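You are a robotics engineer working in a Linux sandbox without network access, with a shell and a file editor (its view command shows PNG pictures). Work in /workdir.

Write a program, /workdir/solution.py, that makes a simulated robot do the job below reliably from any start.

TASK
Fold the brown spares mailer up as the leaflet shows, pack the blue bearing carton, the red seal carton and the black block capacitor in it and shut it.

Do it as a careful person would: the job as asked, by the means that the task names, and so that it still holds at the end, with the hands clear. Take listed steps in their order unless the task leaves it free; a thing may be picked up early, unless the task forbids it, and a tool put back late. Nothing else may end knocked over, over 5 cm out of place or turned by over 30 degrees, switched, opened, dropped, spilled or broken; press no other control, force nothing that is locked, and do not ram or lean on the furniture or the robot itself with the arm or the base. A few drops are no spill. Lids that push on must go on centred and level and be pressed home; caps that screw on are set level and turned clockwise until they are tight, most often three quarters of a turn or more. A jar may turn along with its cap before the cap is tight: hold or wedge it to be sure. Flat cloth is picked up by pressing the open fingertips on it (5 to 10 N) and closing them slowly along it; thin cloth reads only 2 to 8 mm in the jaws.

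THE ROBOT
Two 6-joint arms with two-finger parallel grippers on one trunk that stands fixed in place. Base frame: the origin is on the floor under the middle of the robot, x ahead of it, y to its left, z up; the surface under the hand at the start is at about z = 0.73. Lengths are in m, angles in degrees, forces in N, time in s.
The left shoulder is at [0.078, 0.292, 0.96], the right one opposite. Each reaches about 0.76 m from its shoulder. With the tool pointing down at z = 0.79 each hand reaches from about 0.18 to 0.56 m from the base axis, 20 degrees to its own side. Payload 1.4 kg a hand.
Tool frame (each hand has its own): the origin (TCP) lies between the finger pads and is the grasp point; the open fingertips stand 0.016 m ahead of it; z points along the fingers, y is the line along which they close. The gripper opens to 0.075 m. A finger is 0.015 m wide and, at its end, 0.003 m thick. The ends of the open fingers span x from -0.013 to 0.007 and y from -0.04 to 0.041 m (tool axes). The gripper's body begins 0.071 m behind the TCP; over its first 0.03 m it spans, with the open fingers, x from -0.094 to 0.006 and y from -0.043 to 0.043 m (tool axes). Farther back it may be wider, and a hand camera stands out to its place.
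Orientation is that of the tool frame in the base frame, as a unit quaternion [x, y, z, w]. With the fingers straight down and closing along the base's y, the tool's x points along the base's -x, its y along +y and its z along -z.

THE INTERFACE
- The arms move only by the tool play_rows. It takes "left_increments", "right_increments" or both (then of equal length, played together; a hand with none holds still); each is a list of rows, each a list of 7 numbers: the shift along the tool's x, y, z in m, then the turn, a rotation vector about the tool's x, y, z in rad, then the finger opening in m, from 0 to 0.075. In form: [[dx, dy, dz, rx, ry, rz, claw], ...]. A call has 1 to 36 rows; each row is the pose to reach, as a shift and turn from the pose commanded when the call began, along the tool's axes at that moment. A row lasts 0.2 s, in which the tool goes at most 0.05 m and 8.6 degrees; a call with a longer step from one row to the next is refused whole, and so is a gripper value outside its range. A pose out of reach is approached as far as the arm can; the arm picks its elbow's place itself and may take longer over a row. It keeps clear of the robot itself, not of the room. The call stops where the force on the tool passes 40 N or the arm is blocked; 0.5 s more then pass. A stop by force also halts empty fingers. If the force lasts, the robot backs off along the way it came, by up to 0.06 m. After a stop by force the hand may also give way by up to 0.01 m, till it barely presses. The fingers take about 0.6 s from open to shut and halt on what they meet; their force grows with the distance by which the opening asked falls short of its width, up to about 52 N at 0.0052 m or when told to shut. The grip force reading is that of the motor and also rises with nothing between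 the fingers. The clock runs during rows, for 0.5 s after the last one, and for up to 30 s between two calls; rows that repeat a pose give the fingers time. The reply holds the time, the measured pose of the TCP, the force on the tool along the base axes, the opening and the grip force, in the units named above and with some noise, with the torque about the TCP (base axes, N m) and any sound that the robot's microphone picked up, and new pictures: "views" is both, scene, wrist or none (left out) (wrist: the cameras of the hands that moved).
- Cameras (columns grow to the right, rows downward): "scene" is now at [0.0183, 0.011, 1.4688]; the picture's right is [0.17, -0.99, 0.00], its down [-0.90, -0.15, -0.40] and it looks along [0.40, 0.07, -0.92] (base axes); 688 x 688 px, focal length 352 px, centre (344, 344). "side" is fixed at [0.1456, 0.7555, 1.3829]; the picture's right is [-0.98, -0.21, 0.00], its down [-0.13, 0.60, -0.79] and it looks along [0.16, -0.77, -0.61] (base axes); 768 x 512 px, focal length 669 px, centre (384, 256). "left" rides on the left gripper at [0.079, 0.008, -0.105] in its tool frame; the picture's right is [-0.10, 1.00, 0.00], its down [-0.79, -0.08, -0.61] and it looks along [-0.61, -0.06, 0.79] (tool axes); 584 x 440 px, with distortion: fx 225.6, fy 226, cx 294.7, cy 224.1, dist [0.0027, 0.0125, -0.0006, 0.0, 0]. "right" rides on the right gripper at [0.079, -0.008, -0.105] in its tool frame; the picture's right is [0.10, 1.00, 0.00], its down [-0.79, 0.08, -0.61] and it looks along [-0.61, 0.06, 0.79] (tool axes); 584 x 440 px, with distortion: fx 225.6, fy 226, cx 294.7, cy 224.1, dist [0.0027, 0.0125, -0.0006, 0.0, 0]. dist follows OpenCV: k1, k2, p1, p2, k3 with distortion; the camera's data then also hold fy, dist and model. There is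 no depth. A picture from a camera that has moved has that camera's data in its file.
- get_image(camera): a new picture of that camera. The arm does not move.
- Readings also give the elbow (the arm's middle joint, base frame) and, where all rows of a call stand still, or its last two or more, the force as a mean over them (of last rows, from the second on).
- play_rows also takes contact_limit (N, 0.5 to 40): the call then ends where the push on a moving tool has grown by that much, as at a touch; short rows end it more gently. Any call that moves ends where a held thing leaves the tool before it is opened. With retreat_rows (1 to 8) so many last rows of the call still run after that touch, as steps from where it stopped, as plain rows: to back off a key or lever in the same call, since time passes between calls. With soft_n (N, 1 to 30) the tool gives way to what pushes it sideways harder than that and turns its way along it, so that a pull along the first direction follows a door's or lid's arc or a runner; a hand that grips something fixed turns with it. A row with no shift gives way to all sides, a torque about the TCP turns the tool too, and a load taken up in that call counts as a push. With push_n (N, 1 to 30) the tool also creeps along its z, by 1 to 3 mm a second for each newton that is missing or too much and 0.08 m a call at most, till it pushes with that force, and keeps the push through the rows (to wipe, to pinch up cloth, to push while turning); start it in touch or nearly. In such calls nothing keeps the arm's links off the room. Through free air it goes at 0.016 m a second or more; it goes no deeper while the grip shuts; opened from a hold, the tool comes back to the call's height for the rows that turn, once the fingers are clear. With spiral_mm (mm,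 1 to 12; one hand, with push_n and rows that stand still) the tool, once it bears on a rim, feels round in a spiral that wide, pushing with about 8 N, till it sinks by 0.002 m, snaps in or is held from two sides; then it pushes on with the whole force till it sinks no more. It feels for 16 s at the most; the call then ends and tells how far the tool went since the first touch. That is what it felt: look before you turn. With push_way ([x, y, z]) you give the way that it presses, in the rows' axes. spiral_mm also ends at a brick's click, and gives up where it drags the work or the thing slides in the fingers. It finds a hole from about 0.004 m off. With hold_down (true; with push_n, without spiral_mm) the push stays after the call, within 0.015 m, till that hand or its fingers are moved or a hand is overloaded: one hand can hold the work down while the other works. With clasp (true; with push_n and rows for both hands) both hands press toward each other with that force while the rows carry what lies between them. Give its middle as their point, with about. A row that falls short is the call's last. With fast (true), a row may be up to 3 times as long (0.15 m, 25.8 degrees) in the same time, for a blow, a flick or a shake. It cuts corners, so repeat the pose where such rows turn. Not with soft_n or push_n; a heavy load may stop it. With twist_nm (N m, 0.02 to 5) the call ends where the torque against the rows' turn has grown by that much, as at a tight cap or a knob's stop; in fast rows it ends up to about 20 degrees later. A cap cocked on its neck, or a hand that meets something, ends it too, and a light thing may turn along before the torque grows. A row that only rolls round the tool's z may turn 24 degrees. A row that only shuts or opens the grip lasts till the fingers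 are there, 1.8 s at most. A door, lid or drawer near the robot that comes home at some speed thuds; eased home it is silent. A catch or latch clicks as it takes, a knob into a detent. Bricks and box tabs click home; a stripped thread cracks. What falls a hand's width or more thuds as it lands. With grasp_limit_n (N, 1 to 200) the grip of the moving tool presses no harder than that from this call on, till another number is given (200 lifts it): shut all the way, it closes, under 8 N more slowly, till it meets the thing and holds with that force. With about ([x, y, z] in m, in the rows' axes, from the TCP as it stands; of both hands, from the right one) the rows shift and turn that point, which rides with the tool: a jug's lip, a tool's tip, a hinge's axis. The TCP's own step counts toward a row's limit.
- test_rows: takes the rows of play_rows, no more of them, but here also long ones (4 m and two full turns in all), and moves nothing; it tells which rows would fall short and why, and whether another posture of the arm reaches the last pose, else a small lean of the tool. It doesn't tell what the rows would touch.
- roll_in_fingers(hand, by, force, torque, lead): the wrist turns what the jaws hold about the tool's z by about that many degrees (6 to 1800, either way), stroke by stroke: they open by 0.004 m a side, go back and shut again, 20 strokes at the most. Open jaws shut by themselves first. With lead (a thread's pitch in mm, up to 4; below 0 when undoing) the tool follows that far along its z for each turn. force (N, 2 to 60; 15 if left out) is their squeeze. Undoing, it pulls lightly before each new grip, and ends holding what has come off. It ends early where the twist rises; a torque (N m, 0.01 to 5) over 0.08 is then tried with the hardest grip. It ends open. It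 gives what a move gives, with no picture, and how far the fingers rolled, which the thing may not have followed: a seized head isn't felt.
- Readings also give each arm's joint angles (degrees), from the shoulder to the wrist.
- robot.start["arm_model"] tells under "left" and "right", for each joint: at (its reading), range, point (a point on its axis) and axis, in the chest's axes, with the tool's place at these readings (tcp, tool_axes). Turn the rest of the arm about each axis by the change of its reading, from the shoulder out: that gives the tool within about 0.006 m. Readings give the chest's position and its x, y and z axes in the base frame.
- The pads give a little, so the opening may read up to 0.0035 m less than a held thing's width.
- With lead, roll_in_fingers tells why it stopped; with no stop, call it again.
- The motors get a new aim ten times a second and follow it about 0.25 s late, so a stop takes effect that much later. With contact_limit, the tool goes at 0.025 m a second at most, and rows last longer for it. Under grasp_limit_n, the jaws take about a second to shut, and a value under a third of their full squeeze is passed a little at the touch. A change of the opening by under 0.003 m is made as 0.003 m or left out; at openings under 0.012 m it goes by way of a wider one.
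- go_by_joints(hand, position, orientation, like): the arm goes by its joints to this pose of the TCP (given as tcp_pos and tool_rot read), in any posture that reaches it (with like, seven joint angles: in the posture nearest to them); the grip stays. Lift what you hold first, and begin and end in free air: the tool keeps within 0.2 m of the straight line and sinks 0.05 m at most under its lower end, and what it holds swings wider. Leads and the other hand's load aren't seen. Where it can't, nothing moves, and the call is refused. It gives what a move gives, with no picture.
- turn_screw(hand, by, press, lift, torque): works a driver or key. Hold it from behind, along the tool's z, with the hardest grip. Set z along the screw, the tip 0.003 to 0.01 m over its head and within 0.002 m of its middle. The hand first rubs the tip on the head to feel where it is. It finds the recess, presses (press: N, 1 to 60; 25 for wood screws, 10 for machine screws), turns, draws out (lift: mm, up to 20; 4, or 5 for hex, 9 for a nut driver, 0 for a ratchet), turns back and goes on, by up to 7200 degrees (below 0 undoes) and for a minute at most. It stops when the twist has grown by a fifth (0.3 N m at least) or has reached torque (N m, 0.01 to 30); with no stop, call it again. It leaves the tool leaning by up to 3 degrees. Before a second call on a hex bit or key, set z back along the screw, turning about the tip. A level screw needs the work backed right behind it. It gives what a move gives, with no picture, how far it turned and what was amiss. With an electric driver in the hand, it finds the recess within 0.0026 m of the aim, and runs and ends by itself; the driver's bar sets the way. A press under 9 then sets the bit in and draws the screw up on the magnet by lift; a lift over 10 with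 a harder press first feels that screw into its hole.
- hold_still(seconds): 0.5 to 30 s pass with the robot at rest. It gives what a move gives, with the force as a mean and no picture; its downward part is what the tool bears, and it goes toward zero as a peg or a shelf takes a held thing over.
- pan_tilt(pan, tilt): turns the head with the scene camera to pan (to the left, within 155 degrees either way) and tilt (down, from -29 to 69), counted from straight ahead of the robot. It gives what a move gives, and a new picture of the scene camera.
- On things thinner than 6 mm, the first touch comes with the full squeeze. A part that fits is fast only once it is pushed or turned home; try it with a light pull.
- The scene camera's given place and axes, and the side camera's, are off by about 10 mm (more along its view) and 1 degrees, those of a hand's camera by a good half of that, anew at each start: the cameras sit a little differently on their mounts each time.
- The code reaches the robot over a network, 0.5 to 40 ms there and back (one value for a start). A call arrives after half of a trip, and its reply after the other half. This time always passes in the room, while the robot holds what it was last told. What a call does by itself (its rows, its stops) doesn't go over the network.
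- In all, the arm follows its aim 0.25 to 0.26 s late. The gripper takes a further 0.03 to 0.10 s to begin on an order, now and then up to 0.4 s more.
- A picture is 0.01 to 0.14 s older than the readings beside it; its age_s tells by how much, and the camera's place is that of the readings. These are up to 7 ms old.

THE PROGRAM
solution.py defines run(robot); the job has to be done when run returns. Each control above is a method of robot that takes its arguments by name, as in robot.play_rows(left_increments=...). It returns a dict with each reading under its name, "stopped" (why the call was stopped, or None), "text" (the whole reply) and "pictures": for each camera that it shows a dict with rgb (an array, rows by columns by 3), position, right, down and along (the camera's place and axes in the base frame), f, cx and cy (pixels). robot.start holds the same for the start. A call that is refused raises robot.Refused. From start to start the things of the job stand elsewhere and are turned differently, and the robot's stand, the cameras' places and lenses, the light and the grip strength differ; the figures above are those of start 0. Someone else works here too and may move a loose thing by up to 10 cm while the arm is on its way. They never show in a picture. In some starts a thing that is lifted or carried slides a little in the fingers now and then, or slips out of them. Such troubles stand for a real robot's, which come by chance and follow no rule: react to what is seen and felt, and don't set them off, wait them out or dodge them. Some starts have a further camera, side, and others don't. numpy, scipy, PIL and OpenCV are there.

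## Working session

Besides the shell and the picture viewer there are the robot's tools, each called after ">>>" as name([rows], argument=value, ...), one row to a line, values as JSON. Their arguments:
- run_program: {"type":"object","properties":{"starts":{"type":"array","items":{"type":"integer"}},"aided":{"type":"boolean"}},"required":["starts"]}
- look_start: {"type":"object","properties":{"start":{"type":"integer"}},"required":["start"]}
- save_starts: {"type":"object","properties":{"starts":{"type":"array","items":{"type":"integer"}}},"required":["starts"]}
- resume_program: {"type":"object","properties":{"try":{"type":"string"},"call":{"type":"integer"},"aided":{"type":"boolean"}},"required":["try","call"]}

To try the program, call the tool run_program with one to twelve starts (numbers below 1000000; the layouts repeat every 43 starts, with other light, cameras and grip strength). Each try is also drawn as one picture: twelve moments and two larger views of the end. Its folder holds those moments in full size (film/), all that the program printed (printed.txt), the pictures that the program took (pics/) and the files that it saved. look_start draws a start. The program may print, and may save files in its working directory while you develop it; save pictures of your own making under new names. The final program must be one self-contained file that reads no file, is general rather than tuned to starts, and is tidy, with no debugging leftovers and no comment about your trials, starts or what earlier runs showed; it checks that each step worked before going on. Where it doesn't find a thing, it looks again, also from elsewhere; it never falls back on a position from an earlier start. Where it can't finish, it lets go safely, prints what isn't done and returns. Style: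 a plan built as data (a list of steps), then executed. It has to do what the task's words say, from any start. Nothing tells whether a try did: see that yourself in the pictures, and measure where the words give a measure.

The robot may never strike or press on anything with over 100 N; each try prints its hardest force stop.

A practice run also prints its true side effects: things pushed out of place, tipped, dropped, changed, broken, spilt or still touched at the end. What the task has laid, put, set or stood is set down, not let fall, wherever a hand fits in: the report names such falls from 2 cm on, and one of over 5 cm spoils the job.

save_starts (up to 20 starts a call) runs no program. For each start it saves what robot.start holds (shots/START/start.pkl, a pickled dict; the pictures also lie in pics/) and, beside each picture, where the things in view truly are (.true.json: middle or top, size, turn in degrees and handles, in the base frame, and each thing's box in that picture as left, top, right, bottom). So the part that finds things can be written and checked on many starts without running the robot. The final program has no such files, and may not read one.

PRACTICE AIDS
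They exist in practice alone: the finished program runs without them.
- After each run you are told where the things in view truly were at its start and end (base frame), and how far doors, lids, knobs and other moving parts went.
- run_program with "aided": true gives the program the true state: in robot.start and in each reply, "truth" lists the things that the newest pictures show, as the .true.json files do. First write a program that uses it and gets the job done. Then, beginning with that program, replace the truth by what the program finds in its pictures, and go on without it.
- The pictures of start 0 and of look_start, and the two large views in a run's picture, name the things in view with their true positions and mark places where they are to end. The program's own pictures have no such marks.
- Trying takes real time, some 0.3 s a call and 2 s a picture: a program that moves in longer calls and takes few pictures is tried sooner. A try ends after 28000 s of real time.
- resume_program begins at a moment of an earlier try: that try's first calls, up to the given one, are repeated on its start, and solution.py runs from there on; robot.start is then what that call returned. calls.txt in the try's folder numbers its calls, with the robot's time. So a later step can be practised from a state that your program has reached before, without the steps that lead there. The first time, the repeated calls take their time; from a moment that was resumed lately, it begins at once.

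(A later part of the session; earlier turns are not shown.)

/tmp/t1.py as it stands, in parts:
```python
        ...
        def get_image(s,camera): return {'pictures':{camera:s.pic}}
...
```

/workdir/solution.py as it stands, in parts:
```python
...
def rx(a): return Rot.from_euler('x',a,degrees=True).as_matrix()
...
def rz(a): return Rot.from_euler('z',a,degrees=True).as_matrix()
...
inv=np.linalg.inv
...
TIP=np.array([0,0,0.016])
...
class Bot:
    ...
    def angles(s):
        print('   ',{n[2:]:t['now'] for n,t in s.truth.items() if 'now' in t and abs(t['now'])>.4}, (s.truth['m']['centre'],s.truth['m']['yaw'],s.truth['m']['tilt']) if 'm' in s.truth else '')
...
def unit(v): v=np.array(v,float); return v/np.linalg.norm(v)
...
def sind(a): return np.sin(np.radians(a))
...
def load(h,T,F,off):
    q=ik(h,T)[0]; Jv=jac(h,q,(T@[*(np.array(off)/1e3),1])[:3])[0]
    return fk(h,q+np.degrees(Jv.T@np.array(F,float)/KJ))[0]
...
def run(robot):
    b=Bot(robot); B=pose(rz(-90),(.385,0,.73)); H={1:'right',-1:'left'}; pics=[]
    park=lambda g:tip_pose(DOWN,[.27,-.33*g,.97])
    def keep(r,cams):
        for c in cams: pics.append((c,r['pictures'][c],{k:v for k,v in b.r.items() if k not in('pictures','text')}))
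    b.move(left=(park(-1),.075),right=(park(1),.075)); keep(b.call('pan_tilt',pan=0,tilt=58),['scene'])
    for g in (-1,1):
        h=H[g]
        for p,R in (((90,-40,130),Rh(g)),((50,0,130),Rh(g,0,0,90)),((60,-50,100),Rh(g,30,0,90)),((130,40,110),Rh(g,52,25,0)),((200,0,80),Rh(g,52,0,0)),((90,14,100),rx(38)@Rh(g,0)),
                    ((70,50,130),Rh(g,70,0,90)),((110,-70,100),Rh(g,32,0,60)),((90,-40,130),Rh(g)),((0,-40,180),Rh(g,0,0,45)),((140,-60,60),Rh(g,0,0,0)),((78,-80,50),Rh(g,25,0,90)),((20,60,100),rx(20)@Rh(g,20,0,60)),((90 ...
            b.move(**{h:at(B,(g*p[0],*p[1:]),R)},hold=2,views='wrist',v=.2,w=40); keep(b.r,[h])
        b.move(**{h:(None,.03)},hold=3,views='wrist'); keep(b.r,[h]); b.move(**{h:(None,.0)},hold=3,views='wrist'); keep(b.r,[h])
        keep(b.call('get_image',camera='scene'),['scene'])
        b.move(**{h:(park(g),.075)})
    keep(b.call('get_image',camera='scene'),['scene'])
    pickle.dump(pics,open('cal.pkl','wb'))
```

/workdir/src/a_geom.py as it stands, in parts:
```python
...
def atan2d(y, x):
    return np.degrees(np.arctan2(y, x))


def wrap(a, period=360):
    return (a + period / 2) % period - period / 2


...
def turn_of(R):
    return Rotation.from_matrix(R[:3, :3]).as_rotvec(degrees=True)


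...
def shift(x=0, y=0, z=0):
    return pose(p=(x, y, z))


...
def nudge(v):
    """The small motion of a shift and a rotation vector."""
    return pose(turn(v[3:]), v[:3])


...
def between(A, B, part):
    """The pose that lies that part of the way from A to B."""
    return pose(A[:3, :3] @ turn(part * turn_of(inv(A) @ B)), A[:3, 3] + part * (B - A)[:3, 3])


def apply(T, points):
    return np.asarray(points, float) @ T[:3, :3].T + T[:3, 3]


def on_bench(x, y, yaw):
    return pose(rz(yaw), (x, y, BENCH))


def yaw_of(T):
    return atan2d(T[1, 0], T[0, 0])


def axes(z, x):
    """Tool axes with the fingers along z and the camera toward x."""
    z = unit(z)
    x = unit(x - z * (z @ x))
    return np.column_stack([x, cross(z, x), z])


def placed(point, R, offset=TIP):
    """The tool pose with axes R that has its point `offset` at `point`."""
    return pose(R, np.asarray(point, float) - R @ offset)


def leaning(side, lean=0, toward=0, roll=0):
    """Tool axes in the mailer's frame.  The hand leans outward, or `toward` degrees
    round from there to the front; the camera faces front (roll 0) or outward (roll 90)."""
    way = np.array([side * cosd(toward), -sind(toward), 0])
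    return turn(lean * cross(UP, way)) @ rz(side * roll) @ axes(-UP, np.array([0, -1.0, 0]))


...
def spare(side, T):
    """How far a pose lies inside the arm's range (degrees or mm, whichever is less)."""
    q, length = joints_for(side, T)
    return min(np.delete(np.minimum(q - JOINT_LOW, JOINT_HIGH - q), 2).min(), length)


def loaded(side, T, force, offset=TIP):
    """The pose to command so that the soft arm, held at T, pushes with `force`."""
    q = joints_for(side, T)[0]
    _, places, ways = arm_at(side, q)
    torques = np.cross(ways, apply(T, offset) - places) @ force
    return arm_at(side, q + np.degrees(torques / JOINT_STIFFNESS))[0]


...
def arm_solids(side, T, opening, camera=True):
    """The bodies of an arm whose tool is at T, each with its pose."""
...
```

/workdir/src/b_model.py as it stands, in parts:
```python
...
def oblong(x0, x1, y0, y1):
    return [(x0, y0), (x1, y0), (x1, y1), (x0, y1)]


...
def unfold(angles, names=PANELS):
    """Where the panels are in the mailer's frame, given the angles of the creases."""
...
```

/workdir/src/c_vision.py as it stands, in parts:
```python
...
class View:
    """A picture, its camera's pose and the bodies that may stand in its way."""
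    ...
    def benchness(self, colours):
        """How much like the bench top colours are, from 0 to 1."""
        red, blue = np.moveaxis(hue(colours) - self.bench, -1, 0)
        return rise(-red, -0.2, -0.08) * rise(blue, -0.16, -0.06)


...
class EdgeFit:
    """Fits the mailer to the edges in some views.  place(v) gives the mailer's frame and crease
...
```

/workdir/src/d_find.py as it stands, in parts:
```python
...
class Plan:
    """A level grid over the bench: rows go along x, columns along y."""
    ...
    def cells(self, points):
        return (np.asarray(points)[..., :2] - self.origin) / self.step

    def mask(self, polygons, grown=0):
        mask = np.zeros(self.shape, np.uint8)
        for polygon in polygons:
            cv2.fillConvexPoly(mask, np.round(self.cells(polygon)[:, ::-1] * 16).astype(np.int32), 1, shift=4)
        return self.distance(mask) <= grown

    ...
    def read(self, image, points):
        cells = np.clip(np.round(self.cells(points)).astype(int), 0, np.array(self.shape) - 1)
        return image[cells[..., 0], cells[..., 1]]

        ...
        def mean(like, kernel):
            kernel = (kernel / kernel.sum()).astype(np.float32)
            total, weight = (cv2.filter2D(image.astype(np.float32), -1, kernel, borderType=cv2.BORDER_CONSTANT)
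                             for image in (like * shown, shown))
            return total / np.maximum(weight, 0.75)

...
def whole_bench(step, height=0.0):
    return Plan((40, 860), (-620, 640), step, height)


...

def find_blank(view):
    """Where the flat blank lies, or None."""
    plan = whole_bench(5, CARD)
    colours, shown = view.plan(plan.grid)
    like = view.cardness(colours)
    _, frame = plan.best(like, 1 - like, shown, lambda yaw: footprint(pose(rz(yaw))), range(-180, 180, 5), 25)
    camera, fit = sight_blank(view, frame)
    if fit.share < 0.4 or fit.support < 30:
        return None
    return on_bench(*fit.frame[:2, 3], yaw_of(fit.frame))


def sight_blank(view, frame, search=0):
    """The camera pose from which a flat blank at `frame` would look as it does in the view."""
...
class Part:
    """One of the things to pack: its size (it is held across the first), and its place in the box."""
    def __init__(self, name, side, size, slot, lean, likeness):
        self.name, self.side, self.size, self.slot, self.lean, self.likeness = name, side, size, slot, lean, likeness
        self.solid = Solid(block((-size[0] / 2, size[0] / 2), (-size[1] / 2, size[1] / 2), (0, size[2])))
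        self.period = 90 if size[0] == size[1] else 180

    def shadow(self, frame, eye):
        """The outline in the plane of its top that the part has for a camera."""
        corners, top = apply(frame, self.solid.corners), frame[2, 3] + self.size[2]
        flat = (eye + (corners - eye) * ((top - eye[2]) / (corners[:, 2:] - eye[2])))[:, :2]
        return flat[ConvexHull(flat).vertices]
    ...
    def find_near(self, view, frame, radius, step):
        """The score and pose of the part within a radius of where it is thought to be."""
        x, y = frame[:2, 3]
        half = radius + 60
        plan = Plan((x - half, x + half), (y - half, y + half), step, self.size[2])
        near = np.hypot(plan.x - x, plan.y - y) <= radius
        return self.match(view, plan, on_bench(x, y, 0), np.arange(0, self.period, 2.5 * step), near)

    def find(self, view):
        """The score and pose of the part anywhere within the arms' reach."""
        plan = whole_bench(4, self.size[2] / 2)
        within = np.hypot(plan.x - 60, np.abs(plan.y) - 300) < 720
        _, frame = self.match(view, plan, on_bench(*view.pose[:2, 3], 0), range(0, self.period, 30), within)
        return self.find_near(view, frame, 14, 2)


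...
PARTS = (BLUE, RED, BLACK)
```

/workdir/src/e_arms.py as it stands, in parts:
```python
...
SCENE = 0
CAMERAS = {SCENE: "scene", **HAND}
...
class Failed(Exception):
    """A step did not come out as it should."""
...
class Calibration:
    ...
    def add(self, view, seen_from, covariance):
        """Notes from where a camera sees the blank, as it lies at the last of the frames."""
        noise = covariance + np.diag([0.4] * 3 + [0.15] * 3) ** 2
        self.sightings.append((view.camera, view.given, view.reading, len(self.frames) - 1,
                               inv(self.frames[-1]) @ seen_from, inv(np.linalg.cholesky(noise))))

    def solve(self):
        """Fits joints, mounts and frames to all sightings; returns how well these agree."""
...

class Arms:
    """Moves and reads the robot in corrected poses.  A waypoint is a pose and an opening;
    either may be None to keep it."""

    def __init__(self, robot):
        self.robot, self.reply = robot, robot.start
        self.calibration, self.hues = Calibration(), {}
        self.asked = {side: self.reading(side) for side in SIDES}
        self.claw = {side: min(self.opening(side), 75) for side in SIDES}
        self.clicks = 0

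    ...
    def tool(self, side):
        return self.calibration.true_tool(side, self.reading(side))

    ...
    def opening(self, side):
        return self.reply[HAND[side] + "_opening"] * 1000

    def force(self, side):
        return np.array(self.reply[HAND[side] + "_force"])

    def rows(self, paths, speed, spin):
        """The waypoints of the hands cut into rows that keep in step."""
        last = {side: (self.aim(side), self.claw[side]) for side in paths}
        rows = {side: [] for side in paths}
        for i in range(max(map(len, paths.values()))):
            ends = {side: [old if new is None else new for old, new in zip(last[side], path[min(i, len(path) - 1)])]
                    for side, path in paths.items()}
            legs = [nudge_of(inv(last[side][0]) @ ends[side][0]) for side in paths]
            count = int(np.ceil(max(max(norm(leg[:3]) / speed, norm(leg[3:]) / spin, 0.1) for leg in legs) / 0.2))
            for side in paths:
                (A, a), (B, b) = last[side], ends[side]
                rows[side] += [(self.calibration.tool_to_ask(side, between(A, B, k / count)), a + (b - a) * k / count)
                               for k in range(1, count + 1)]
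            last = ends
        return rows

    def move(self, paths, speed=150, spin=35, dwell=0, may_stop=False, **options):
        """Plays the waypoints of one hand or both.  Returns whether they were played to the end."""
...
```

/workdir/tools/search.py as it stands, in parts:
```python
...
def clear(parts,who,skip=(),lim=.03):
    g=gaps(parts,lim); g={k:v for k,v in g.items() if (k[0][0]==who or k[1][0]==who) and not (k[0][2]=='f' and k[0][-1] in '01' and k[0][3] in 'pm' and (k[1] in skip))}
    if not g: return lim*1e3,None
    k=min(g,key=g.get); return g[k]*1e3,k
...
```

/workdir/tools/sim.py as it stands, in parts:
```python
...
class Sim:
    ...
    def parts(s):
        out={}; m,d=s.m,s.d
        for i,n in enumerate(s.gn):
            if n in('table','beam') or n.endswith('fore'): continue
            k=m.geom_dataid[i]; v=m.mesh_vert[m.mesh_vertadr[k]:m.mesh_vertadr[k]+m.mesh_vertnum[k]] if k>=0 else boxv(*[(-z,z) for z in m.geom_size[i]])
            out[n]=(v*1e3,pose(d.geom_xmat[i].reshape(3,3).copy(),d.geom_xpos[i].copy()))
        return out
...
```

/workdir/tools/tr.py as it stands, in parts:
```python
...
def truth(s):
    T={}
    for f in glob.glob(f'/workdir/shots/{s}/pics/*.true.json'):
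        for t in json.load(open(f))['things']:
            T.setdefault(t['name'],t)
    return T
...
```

```bash
cd /workdir && python - <<'E'
import re
p='src/e_arms.py'; s=open(p).read()
s=s.replace('''    """Moves and reads the robot in corrected poses.  A waypoint is a pose and an opening;
    either may be None to keep it."""''','''    """Moves and reads the robot in corrected poses.  A waypoint is a pose, an opening or a pair of both."""''')
s=s.replace('''            ends = {side: [old if new is None else new for old, new in zip(last[side], path[min(i, len(path) - 1)])]
                    for side, path in paths.items()}
''','''            ends = {side: completed(path[min(i, len(path) - 1)], *last[side]) for side, path in paths.items()}
''')
s=s.replace('''class Arms:''','''def completed(waypoint, T, opening):
    if isinstance(waypoint, tuple):
        return waypoint
    return (T, waypoint) if np.isscalar(waypoint) else (waypoint, opening)


class Arms:''')
open(p,'w').write(s)
E
cat > src/f_job.py <<'E'
# ---------------------------------------------------------------- the job

WORK, SWING = on_bench(385, 0, -90), on_bench(310, 0, -90)
MIDDLE = np.array([0, 55.0, 0])
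DOWN = axes(-UP, np.array([-1.0, 0, 0]))
OPEN, HARD, GENTLE = 75, 200, 9
CALIBRATION_POSES = (((150, -40, 150), 0, (0, 0, 0)), ((170, 0, 130), 0, (0, 0, 90)), ((100, -50, 100), 0, (30, 0, 90)),
                     ((130, 40, 110), 0, (52, 25, 0)), ((200, 0, 80), 0, (52, 0, 0)), ((130, 14, 100), 38, (0, 0, 0)),
                     ((70, 50, 130), 0, (70, 0, 90)), ((110, -70, 100), 0, (32, 0, 60)))


def ready(side):
    return placed((270, -270 * side, 930), DOWN)


def aside(side):
    return placed((270, -330 * side, 970), DOWN)


def raised(T, height):
    return shift(z=height) @ T


def expect(condition, complaint):
    if not condition:
        raise Failed(complaint)


def apart(A, B):
    """The distance and the angle between two poses."""
    return norm((A - B)[:3, 3]), norm(turn_of(inv(A) @ B))


class Bench:
    """What is where on the bench, and how to get the blank and the parts into place."""

    def __init__(self, robot):
        self.arms = Arms(robot)
        self.frame, self.angles = WORK, dict.fromkeys(PANELS, 0.0)
        self.places, self.packed = {}, []
        self.plan = whole_bench(5)
        self.top = np.zeros(self.plan.shape, bool)

    def at(self, side, point, R, force=None, offset=TIP):
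        """A tool pose given in the mailer's frame, pushing with a force."""
        T = self.frame @ placed(point, R, offset)
        return T if force is None else loaded(side, T, self.frame[:3, :3] @ force, offset)

    def go(self, side, *waypoints, **options):
        return self.arms.move({side: waypoints}, **options)

    def both(self, path, **options):
        return self.arms.move({side: path(side) for side in SIDES}, **options)

    def close(self, side, limit=HARD):
        self.go(side, 0, grasp_limit_n=limit)
        return self.arms.opening(side)

    def views(self, cameras=(SCENE, *SIDES)):
        return [self.arms.view(camera) for camera in cameras]

    def free(self, side, T, opening, things=()):
        """Whether an arm can take a pose without touching the robot's beam or the things."""
        if spare(side, T) < 5:
            return False
        points = np.vstack([apply(P, solid.points) for solid, P in arm_solids(side, T, opening)])
        return BEAM.gap(np.eye(4), points) > 15 and all(solid.gap(P, points) > 7 for solid, P in things)

    # ---- looking round

    def find_blank(self):
        self.both(lambda side: [(aside(side), OPEN)], grasp_limit_n=HARD)
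        for pan, tilt in ((0, 58), (-20, 55), (20, 55), (0, 45)):
            self.arms.call("pan_tilt", pan=pan, tilt=tilt)
            self.arms.hues.clear()
            frame = find_blank(self.arms.view(SCENE))
            if frame is not None:
                self.frame = frame
                return
        raise Failed("the blank is not to be seen")

    def calibrate(self):
        """Looks at the blank from many postures, to learn where hands and cameras really are."""
        calibration = self.arms.calibration
        views = self.views()
        for (x, y, z), tilt, lean in CALIBRATION_POSES:
            self.both(lambda side: [WORK @ placed((side * x, y, z), rx(tilt) @ leaning(side, *lean))], dwell=2)
            views += self.views(SIDES)
        self.both(lambda side: [aside(side)], dwell=2)
        views += self.views([SCENE])
        before, after = find_blank(views[0]), find_blank(views[-1])
        expect(before is not None and after is not None, "the blank is not to be seen")
        expect(max(apart(before, after)) < 3, "the blank was moved")
        calibration.frames.append(after)
        earlier = list(calibration.sightings)
        for search in (40, 0):
            calibration.sightings = list(earlier)
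            for view in views:
                view.pose = calibration.camera(view.camera, view.given, view.reading)
                seen_from, fit = sight_blank(view, calibration.frames[-1], search * (view.camera != SCENE))
                if fit.share > 0.45 and fit.support > 25:
                    calibration.add(view, seen_from, fit.covariance)
            misses = calibration.solve()[len(earlier):]
        self.frame = calibration.frames[-1]
        for camera in CAMERAS:
            self.arms.hues[camera] = measure_hues([view for view in views if view.camera == camera], self.frame)
        expect((misses < 2.5).sum() >= 14, "the pictures of the blank do not agree")

    def survey(self):
        """Maps the bench top and finds the parts."""
        self.both(lambda side: [aside(side)], dwell=2)
        views = self.views()
        self.places = {part: self.search(part, views) for part in PARTS}
        bare = np.any([(view.benchness(colours) > 0.5) & shown for view in views
                       for colours, shown in [view.plan(self.plan.grid)]], axis=0)
        bare |= self.plan.mask(footprint(self.frame) + [part.footprint(T) for part, T in self.places.items()], 12)
        self.top |= cv2.medianBlur(bare.astype(np.uint8), 3) > 0

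    def search(self, part, views):
        """Where a part lies: the views have their say on each other's best guesses."""
        guesses = [part.find(view)[1] for view in views]
        checks = [[part.find_near(view, guess, 14, 2) for view in views] for guess in guesses]
        score, frame = max(max(checks, key=lambda check: sum(max(score, 0) ** 2 for score, _ in check)),
                           key=lambda pair: pair[0])
        expect(score > 0.45, f"the {part.name} is not to be seen")
        return frame

    def span(self):
        """From where to where the bench is clear straight ahead of the robot."""
        rows = self.top[:, np.abs(self.plan.y[0]) < 140].mean(1) > 0.8
        start = end = int(self.plan.cells(apply(self.frame, MIDDLE))[0])
        while start > 0 and rows[start - 1]:
            start -= 1
        while end < len(rows) - 1 and rows[end + 1]:
            end += 1
        return self.plan.x[start, 0], self.plan.x[end, 0]

    # ---- the parts

    def obstacles(self, but=None):
        things = [(part.solid, T) for part, T in self.places.items() if part is not but]
        return things + [(PANELS[name].solid, self.frame @ T) for name, T in unfold(self.angles).items()
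                         if apply(T, PANELS[name].solid.corners)[:, 2].max() > 10]

    def grips(self, part, place, tilts):
        """The ways in which the part's hand can take it, as poses in the part's frame, the easiest first."""
        side, things = part.side, self.obstacles(part)
        for tilt in tilts:
            grips = [placed((0, 0, 2.5 + 6.5 * sind(tilt)), rz(yaw) @ rx(tilt) @ leaning(side))
                     for yaw in range(0, 360, part.period)]
            for grip in sorted(grips, key=lambda grip: apart(ready(side), place @ grip)[1]):
                above = raised(place @ grip, 70)
                way = [place @ grip, above] + [between(above, ready(side), part) for part in (0.3, 0.6)]
                if all(self.free(side, T, part.span, things) for T in way):
                    yield grip

    def take(self, part, tilts):
        """Picks a part up, looking for it from just above.  Returns the grip."""
        side = part.side
        for _ in range(4):
            place = self.places[part]
            grip = next(self.grips(part, place, tilts), None)
            expect(grip is not None, f"the {part.name} lies where the hand cannot take it")
            self.go(side, (raised(place @ grip, 70), part.span), dwell=2)
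            view = self.arms.view(side)
            score, seen = part.find_near(view, part.find_near(view, place, 130, 4)[1], 8, 1)
            if score < 0.45:
                self.go(side, ready(side))
                self.places[part] = self.search(part, self.views())
                continue
            turned = wrap(yaw_of(seen) - yaw_of(place), part.period)
            self.places[part] = on_bench(*seen[:2, 3], yaw_of(place) + turned)
            if apart(place, seen)[0] < 15 and abs(turned) < 12:
                break
        else:
            raise Failed(f"the {part.name} is not where it was seen")
        T = self.places[part] @ grip
        self.go(side, raised(T, 40), dwell=1)
        down = self.go(side, T, speed=25, contact_limit=6, may_stop=True)
        if not (down or self.arms.tool(side)[2, 3] < T[2, 3] + 4) or abs(self.close(side, GENTLE) - part.size[0]) > 4:
            self.go(side, part.span)
            self.go(side, raised(T, 70))
            raise Failed(f"the hand missed the {part.name}")
        return grip

    def carry(self, part, *waypoints, **options):
        self.go(part.side, *waypoints, **options)
        expect(abs(self.arms.opening(part.side) - part.size[0]) < 4, f"the {part.name} slipped out")

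    def room(self, part):
        """Where on the bench a part is out of the way of all that happens to the blank."""
        plan, frames = self.plan, self.drag_path() + [on_bench(x, 0, -90) for x in (310, 350, 385)]
        swept = [shape for frame in frames for shape in footprint(frame)] + [np.array(oblong(345, 445, -320, 320))]
        return ~plan.mask(swept, 50) & (-part.side * plan.y > 205)

    def move_aside(self, part):
        """Puts a part where it is in nobody's way and easy to take for packing, unless it lies so already."""
        side, plan, room = part.side, self.plan, self.room(part)
        reach = np.hypot(plan.x - 60, plan.y + 300 * side)
        if plan.read(room & (reach < 560), self.places[part][:3, 3]) and next(self.grips(part, self.places[part], [30]), None) is not None:
            return
        others = plan.mask([other.footprint(T) for other, T in self.places.items() if other is not part])
        crowding = np.maximum(60 - plan.distance(~self.top), 0) * 2 + np.maximum(80 - plan.distance(others), 0) * 2
        cost = (np.hypot(plan.x - self.places[part][0, 3], plan.y - self.places[part][1, 3]) * 0.1 + crowding
                + np.maximum(np.abs(reach - 410) - 110, 0) + 2 * plan.distance(room))
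        spots = [(plan.x.flat[i], plan.y.flat[i]) for i in np.argsort(cost, axis=None)[:600:4]]
        grip = self.take(part, (30, 15, 0, 38, 45, 52))
        for x, y in spots:
            facing = atan2d(y + 300 * side, x - 60) - atan2d(*-grip[1::-1, 0])
            place = on_bench(x, y, facing)
            way = [raised(between(self.places[part], place, share) @ grip, 35) for share in np.linspace(0, 1, 5)]
            if all(self.free(side, T, part.span) for T in way + [place @ grip]):
                self.carry(part, *way, raised(place @ grip, 10), speed=120)
                self.places[part] = place
                break
        self.go(side, self.places[part] @ grip, speed=25, contact_limit=4, may_stop=True)
        self.go(side, part.span)
        self.go(side, raised(self.places[part] @ grip, 70), ready(side))

    # ---- squaring the blank

    def goal(self):
        return on_bench(np.clip(self.span()[0] + 75, 320, 410), 0, -90)

    def drag_path(self):
        """Poses of the blank on its way to where it is folded, short of what stands behind it."""
        start, goal = (T @ shift(*MIDDLE) for T in (self.frame, self.goal()))
        distance, angle = apart(start, goal)
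        path = [between(start, goal, share) @ shift(*-MIDDLE) for share in np.linspace(0, 1, 2 + int(max(distance / 30, angle / 12)))]
        limit = max(self.span()[1] - 15, *(np.vstack(footprint(T))[:, 0].max() for T in (path[0], path[-1])))
        return [shift(x=min(0, limit - np.vstack(footprint(T))[:, 0].max())) @ T for T in path]

    def best_drag(self, path):
        """The hand and its pose on the blank that get the blank farthest along its path."""
        best, things = (-np.inf,), self.obstacles()
        for x, y in ((0, 55), (0, 10), (55, 30), (-55, 30), (0, 110), (0, -35)):
            for tilt in (0, 15, 30):
                for side in SIDES:
                    for yaw in range(0, 360, 30):
                        touch = placed((x, y, CARD), rz(yaw) @ rx(tilt) @ leaning(side), (6.5 * (tilt > 0), 0, 16))
                        handicap = np.hypot(x, y - 55) / 150 + tilt / 100 + apart(ready(side), path[0] @ touch)[1] / 600
                        count = 0
                        for check in (lambda T: spare(side, T) > 8, lambda T: self.free(side, T, OPEN, things)):
                            way = [raised(path[0] @ touch, 50)] + [T @ touch for T in path[:count or None]]
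                            count = next((i for i, T in enumerate(way) if not check(T)), len(way)) - 1
                            score = (count - 1) / (len(path) - 1) - handicap
                            if count < 2 or score <= best[0]:
                                break
                        else:
                            best = score, side, touch, count
        expect(len(best) > 1, "no hand can drag the blank")
        return best[1:]

    def find_flat(self):
        """Finds the flat blank anew."""
        views = self.views()
        frame = find_blank(views[0])
        expect(frame is not None, "the blank is not to be seen")
        fit = EdgeFit(views, lambda v: (frame @ nudge((v[0], v[1], 0, 0, 0, v[2])), {}), (10, 10, 3), (8, 5, 4, 4))
        self.frame = fit.frame

    def square_blank(self):
        """Drags the blank with the fingertips to the middle of the bench, its lid away from the robot."""
        for _ in range(8):
            self.both(lambda side: [aside(side)], dwell=1)
            self.find_flat()
            distance, angle = apart(self.frame, self.goal())
            if distance < 12 and angle < 4:
                return
            path = self.drag_path()
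            side, touch, count = self.best_drag(path)
            way = [T @ touch for T in path[:count]]
            self.go(side, (raised(way[0], 50), OPEN), raised(way[0], 8))
            self.go(side, loaded(side, way[0], -7 * UP), speed=30)
            self.go(side, *(loaded(side, B, -7 * UP + 3 * np.tanh(norm(step) / 10) * unit(step))
                            for A, B in zip(way, way[1:]) for step in [(B - A)[:3, 3]]), speed=60, spin=25, dwell=1)
            rest = self.arms.tool(side)
            self.go(side, rest, raised(rest, 50), speed=80)
        raise Failed("the blank does not stay where it is dragged")
E
python - <<'E'
p='/workdir/src/d_find.py'; s=open(p).read()
s=s.replace('''def find_blank(view):''','''def measure_hues(views, frame):
    """The hues of bench and card in views of a flat blank whose place is known."""
    plan = Plan(*[(c - 300, c + 300) for c in frame[:2, 3]], 6)
    outside = plan.distance(plan.mask(footprint(frame)))
    inside = plan.distance(outside > 0) > 10
    looks = [view.plan(plan.grid) for view in views]
    return [np.median(np.vstack([hue(colours[shown & where]) for colours, shown in looks]), axis=0)
            for where in ((outside > 15) & (outside < 50), inside)]


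def find_blank(view):''')
s=s.replace('''        self.period = 90 if size[0] == size[1] else 180
''','''        self.period = 90 if size[0] == size[1] else 180
        self.span = size[0] + 24

    def footprint(self, frame):
        return apply(frame, self.solid.corners[[0, 2, 6, 4]])
''')
open(p,'w').write(s)
E
cat > src/h_plan.py <<'E'
# ---------------------------------------------------------------- the plan

Job = Bench
PLAN = [
    ("find the blank", Job.find_blank),
    ("learn the hands' and cameras' errors", Job.calibrate),
    ("find the parts", Job.survey),
    *((f"move the {part.name} aside", Job.move_aside, part) for part in PARTS),
    ("square the blank", Job.square_blank),
]


def run(robot):
    job = Job(robot)
    for name, step, *arguments in PLAN:
        step(job, *arguments)
E
cat > dev/hook.py <<'E'


# ======================================================== dev hook
import pickle, sys, time, io, traceback
np.set_printoptions(precision=1, suppress=True, linewidth=200)
_G = globals()
def _known():
    K = {id(v): ('g', k) for k, v in _G.items() if isinstance(v, (type, Part)) and getattr(v, '__module__', None) == Part.__module__}
    for i, s in enumerate(_SOLIDS): K[id(s)] = ('s', i)
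    return K
_SOLIDS = [BEAM, LIMB, *PALM, *CAMERA_MOUNT, *WRIST, *FINGER[-1], *FINGER[1]]
def dump(obj, fn, robot=None):
    K = _known(); K[id(robot)] = ('r', 0) if robot is not None else None
    class P(pickle.Pickler):
        def persistent_id(s, o): return K.get(id(o))
    with open(fn, 'wb') as f: P(f).dump(obj)
def undump(fn, robot=None):
    class U(pickle.Unpickler):
        def persistent_load(s, p): return _G[p[1]] if p[0] == 'g' else _SOLIDS[p[1]] if p[0] == 's' else robot
    return U(open(fn, 'rb')).load()
_vi = View.__init__
def _vinit(s, pic): _vi(s, pic); s.raw = np.asarray(pic['rgb'], np.uint8)
View.__init__ = _vinit
View.__getstate__ = lambda s: {k: v for k, v in s.__dict__.items() if k != 'rgb'}
def _vset(s, d): s.__dict__.update(d); s.rgb = cv2.GaussianBlur(s.raw.astype(np.float32), (0, 0), 0.6)
View.__setstate__ = _vset
def short(n):
    if isinstance(n, tuple): return ''.join(w[0] for w in n[0].split()) + 'LR'[n[1] > 0]
    return n
def tname(n):
    if isinstance(n, tuple): return HAND[n[1]] + ' ' + {'wing': 'lid wing', 'outer': 'outer wall', 'top': 'wall top', 'inner': 'inner wall'}.get(n[0], n[0])
    return {'front': 'front wall', 'back': 'back wall', 'tuck': 'tuck flap'}.get(n, n)
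class Spy:
    def __init__(s, robot): s.r = robot; s.n = 0; s.truth = {}; s.fresh = {}; s.Refused = robot.Refused; s.start = robot.start; s.note(robot.start); s.log = []
    def note(s, r):
        if 'truth' in r and r.get('pictures'):
            for t in r['truth']:
                n = t['name'].replace('brown spares mailer', 'm'); s.truth[n] = t; s.fresh[n] = getattr(s, 'moves', 0)
    def __getattr__(s, name):
        if name in ('moves',): return 0
        f = getattr(s.r, name)
        def call(**kw):
            r = f(**kw); s.n += 1
            if name != 'get_image': s.moves += 1
            s.note(r); s.log.append((s.n, name, kw, {k: v for k, v in r.items() if k not in ('pictures', 'text', 'truth')}))
            for k, v in r.items():
                if 'out of reach' in k: print(f'   [{s.n}] REACH', k[:5], str(v)[:110])
            if r.get('stopped'): print(f'   [{s.n}] STOP', r['stopped'][:100])
            if r.get('heard'): print(f'   [{s.n}] heard', r['heard'])
            return r
        return call
    def now(s): return {n: t for n, t in s.truth.items() if s.fresh[n] == s.moves}
def true_angles(job): T = job.arms.robot.now(); return {n: T['m ' + tname(n)]['now'] for n in PANELS if 'm ' + tname(n) in T}
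def state(job):
    T = job.arms.robot.now(); A = true_angles(job); m = T.get('m')
    out = f'{job.frame[0,3]:.0f},{job.frame[1,3]:.0f},{yaw_of(job.frame):.0f}'
    if m: out += f'/{m["centre"][0]*1e3:.0f},{m["centre"][1]*1e3:.0f},{m["yaw"]:.0f}' + (f',t{m["tilt"]}' if m.get('tilt') else '')
    for n, a in job.angles.items():
        if abs(a) > 4 or abs(A.get(n, 0)) > 4: out += f' {short(n)}{a:.0f}' + (f'/{A[n]:.0f}' if n in A else '')
    return out
def peek(job, tag=''):
    job.arms.robot.get_image(camera='scene'); print('    ', tag, state(job))
_views = Bench.views
def _spyviews(job, *a, **k):
    V = _views(job, *a, **k); spy = job.arms.robot
    if KEEP and job.stepno >= KEEP[0]: dump(dict(views=V, frame=job.frame, angles=dict(job.angles), truth=spy.now(), step=job.stepname, caller=sys._getframe(1).f_code.co_name), f'look_{spy.n:03d}.pkl')
    return V
Bench.views = _spyviews
RESUME = None; STOP = None; KEEP = (2,); EXTRA = None
def run(robot):
    spy = Spy(robot); first = 0
    if RESUME:
        job, spy.n = undump(f'/workdir/runs/{RESUME[0]}/state_{RESUME[1]:02d}.pkl', spy); first = RESUME[1]; job.arms.reply = robot.start
    else: job = Job(spy)
    try:
        for i, (name, step, *arguments) in enumerate(PLAN):
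            if i < first: continue
            job.stepno, job.stepname = i, name
            rep = job.arms.reply; job.arms.reply = {k: v for k, v in rep.items() if k != 'pictures'}; dump((job, spy.n), f'state_{i:02d}.pkl', spy)
            if i == STOP: break
            n0 = spy.n; t0 = time.process_time()
            ok = perform(job, name, step, arguments) if 'perform' in _G else step(job, *arguments) or True
            if VERBOSE(i) or not ok: print(f'{i} [{n0}] {name[:22]}: {state(job)}')
            if not ok: job.let_go(); break
        if EXTRA: EXTRA(job)
    except Exception as e:
        print(f'FAILED at {job.stepno} {job.stepname} [{spy.n}]:', repr(e)[:200]); traceback.print_exc(file=open('trace.txt', 'w'))
        if not isinstance(e, Failed): print(traceback.format_exc()[-500:])
        _spyviews(job); print('  ', state(job))
    dump((job, spy.n), 'state_end.pkl', spy); pickle.dump(spy.log, open('log.pkl', 'wb'))
VERBOSE = lambda i: True
E
cat > build.sh <<'E'
#!/bin/bash
# build.sh            -> final solution.py
# build.sh dev [file] -> solution.py with the dev hook and an optional settings file
cd /workdir
python - "$@" <<'P'
import sys,glob
s='\n\n'.join(open(f).read().rstrip()+'\n' for f in sorted(glob.glob('src/*.py')))
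if len(sys.argv)>1:
    s+=open('dev/hook.py').read()
    for a in sys.argv[2:]: s+='\n'+(open(a).read() if a.endswith('.py') else a)+'\n'
compile(s,'solution.py','exec'); open('solution.py','w').write(s)
P
E
chmod +x build.sh && ./build.sh dev && python -c "import runpy; runpy.run_path('solution.py')" && head -c 1500 runs/060_start29/calls.txt; grep -n "heard" -r runs/0[45]*/printed.txt | head -3
```

```text
1 2.0 s play_rows
2 3.1 s pan_tilt
3 5.5 s play_rows
4 8.8 s play_rows
5 10.6 s play_rows
6 13.8 s play_rows
7 15.3 s play_rows
8 17.9 s play_rows
9 21.2 s play_rows
10 23.6 s play_rows
11 26.4 s play_rows
12 28.5 s play_rows
13 30.7 s play_rows
14 34.0 s play_rows
15 35.8 s play_rows
16 38.6 s play_rows
17 40.3 s play_rows
18 41.9 s play_rows
19 42.0 s get_image
20 44.5 s play_rows
21 46.9 s play_rows
22 50.2 s play_rows
23 52.0 s play_rows
24 55.2 s play_rows
25 56.7 s play_rows
26 59.3 s play_rows
27 62.6 s play_rows
28 65.0 s play_rows
29 67.8 s play_rows
30 69.9 s play_rows
31 72.1 s play_rows
32 75.5 s play_rows
33 77.2 s play_rows
34 80.0 s play_rows
35 81.7 s play_rows
36 83.3 s play_rows
37 83.3 s get_image
38 85.9 s play_rows
39 86.0 s get_image
runs/044_start29/printed.txt:2:  >> heard click
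runs/044_start29/printed.txt:3:  >> heard click
runs/045_start29/printed.txt:4:  >> heard click
```

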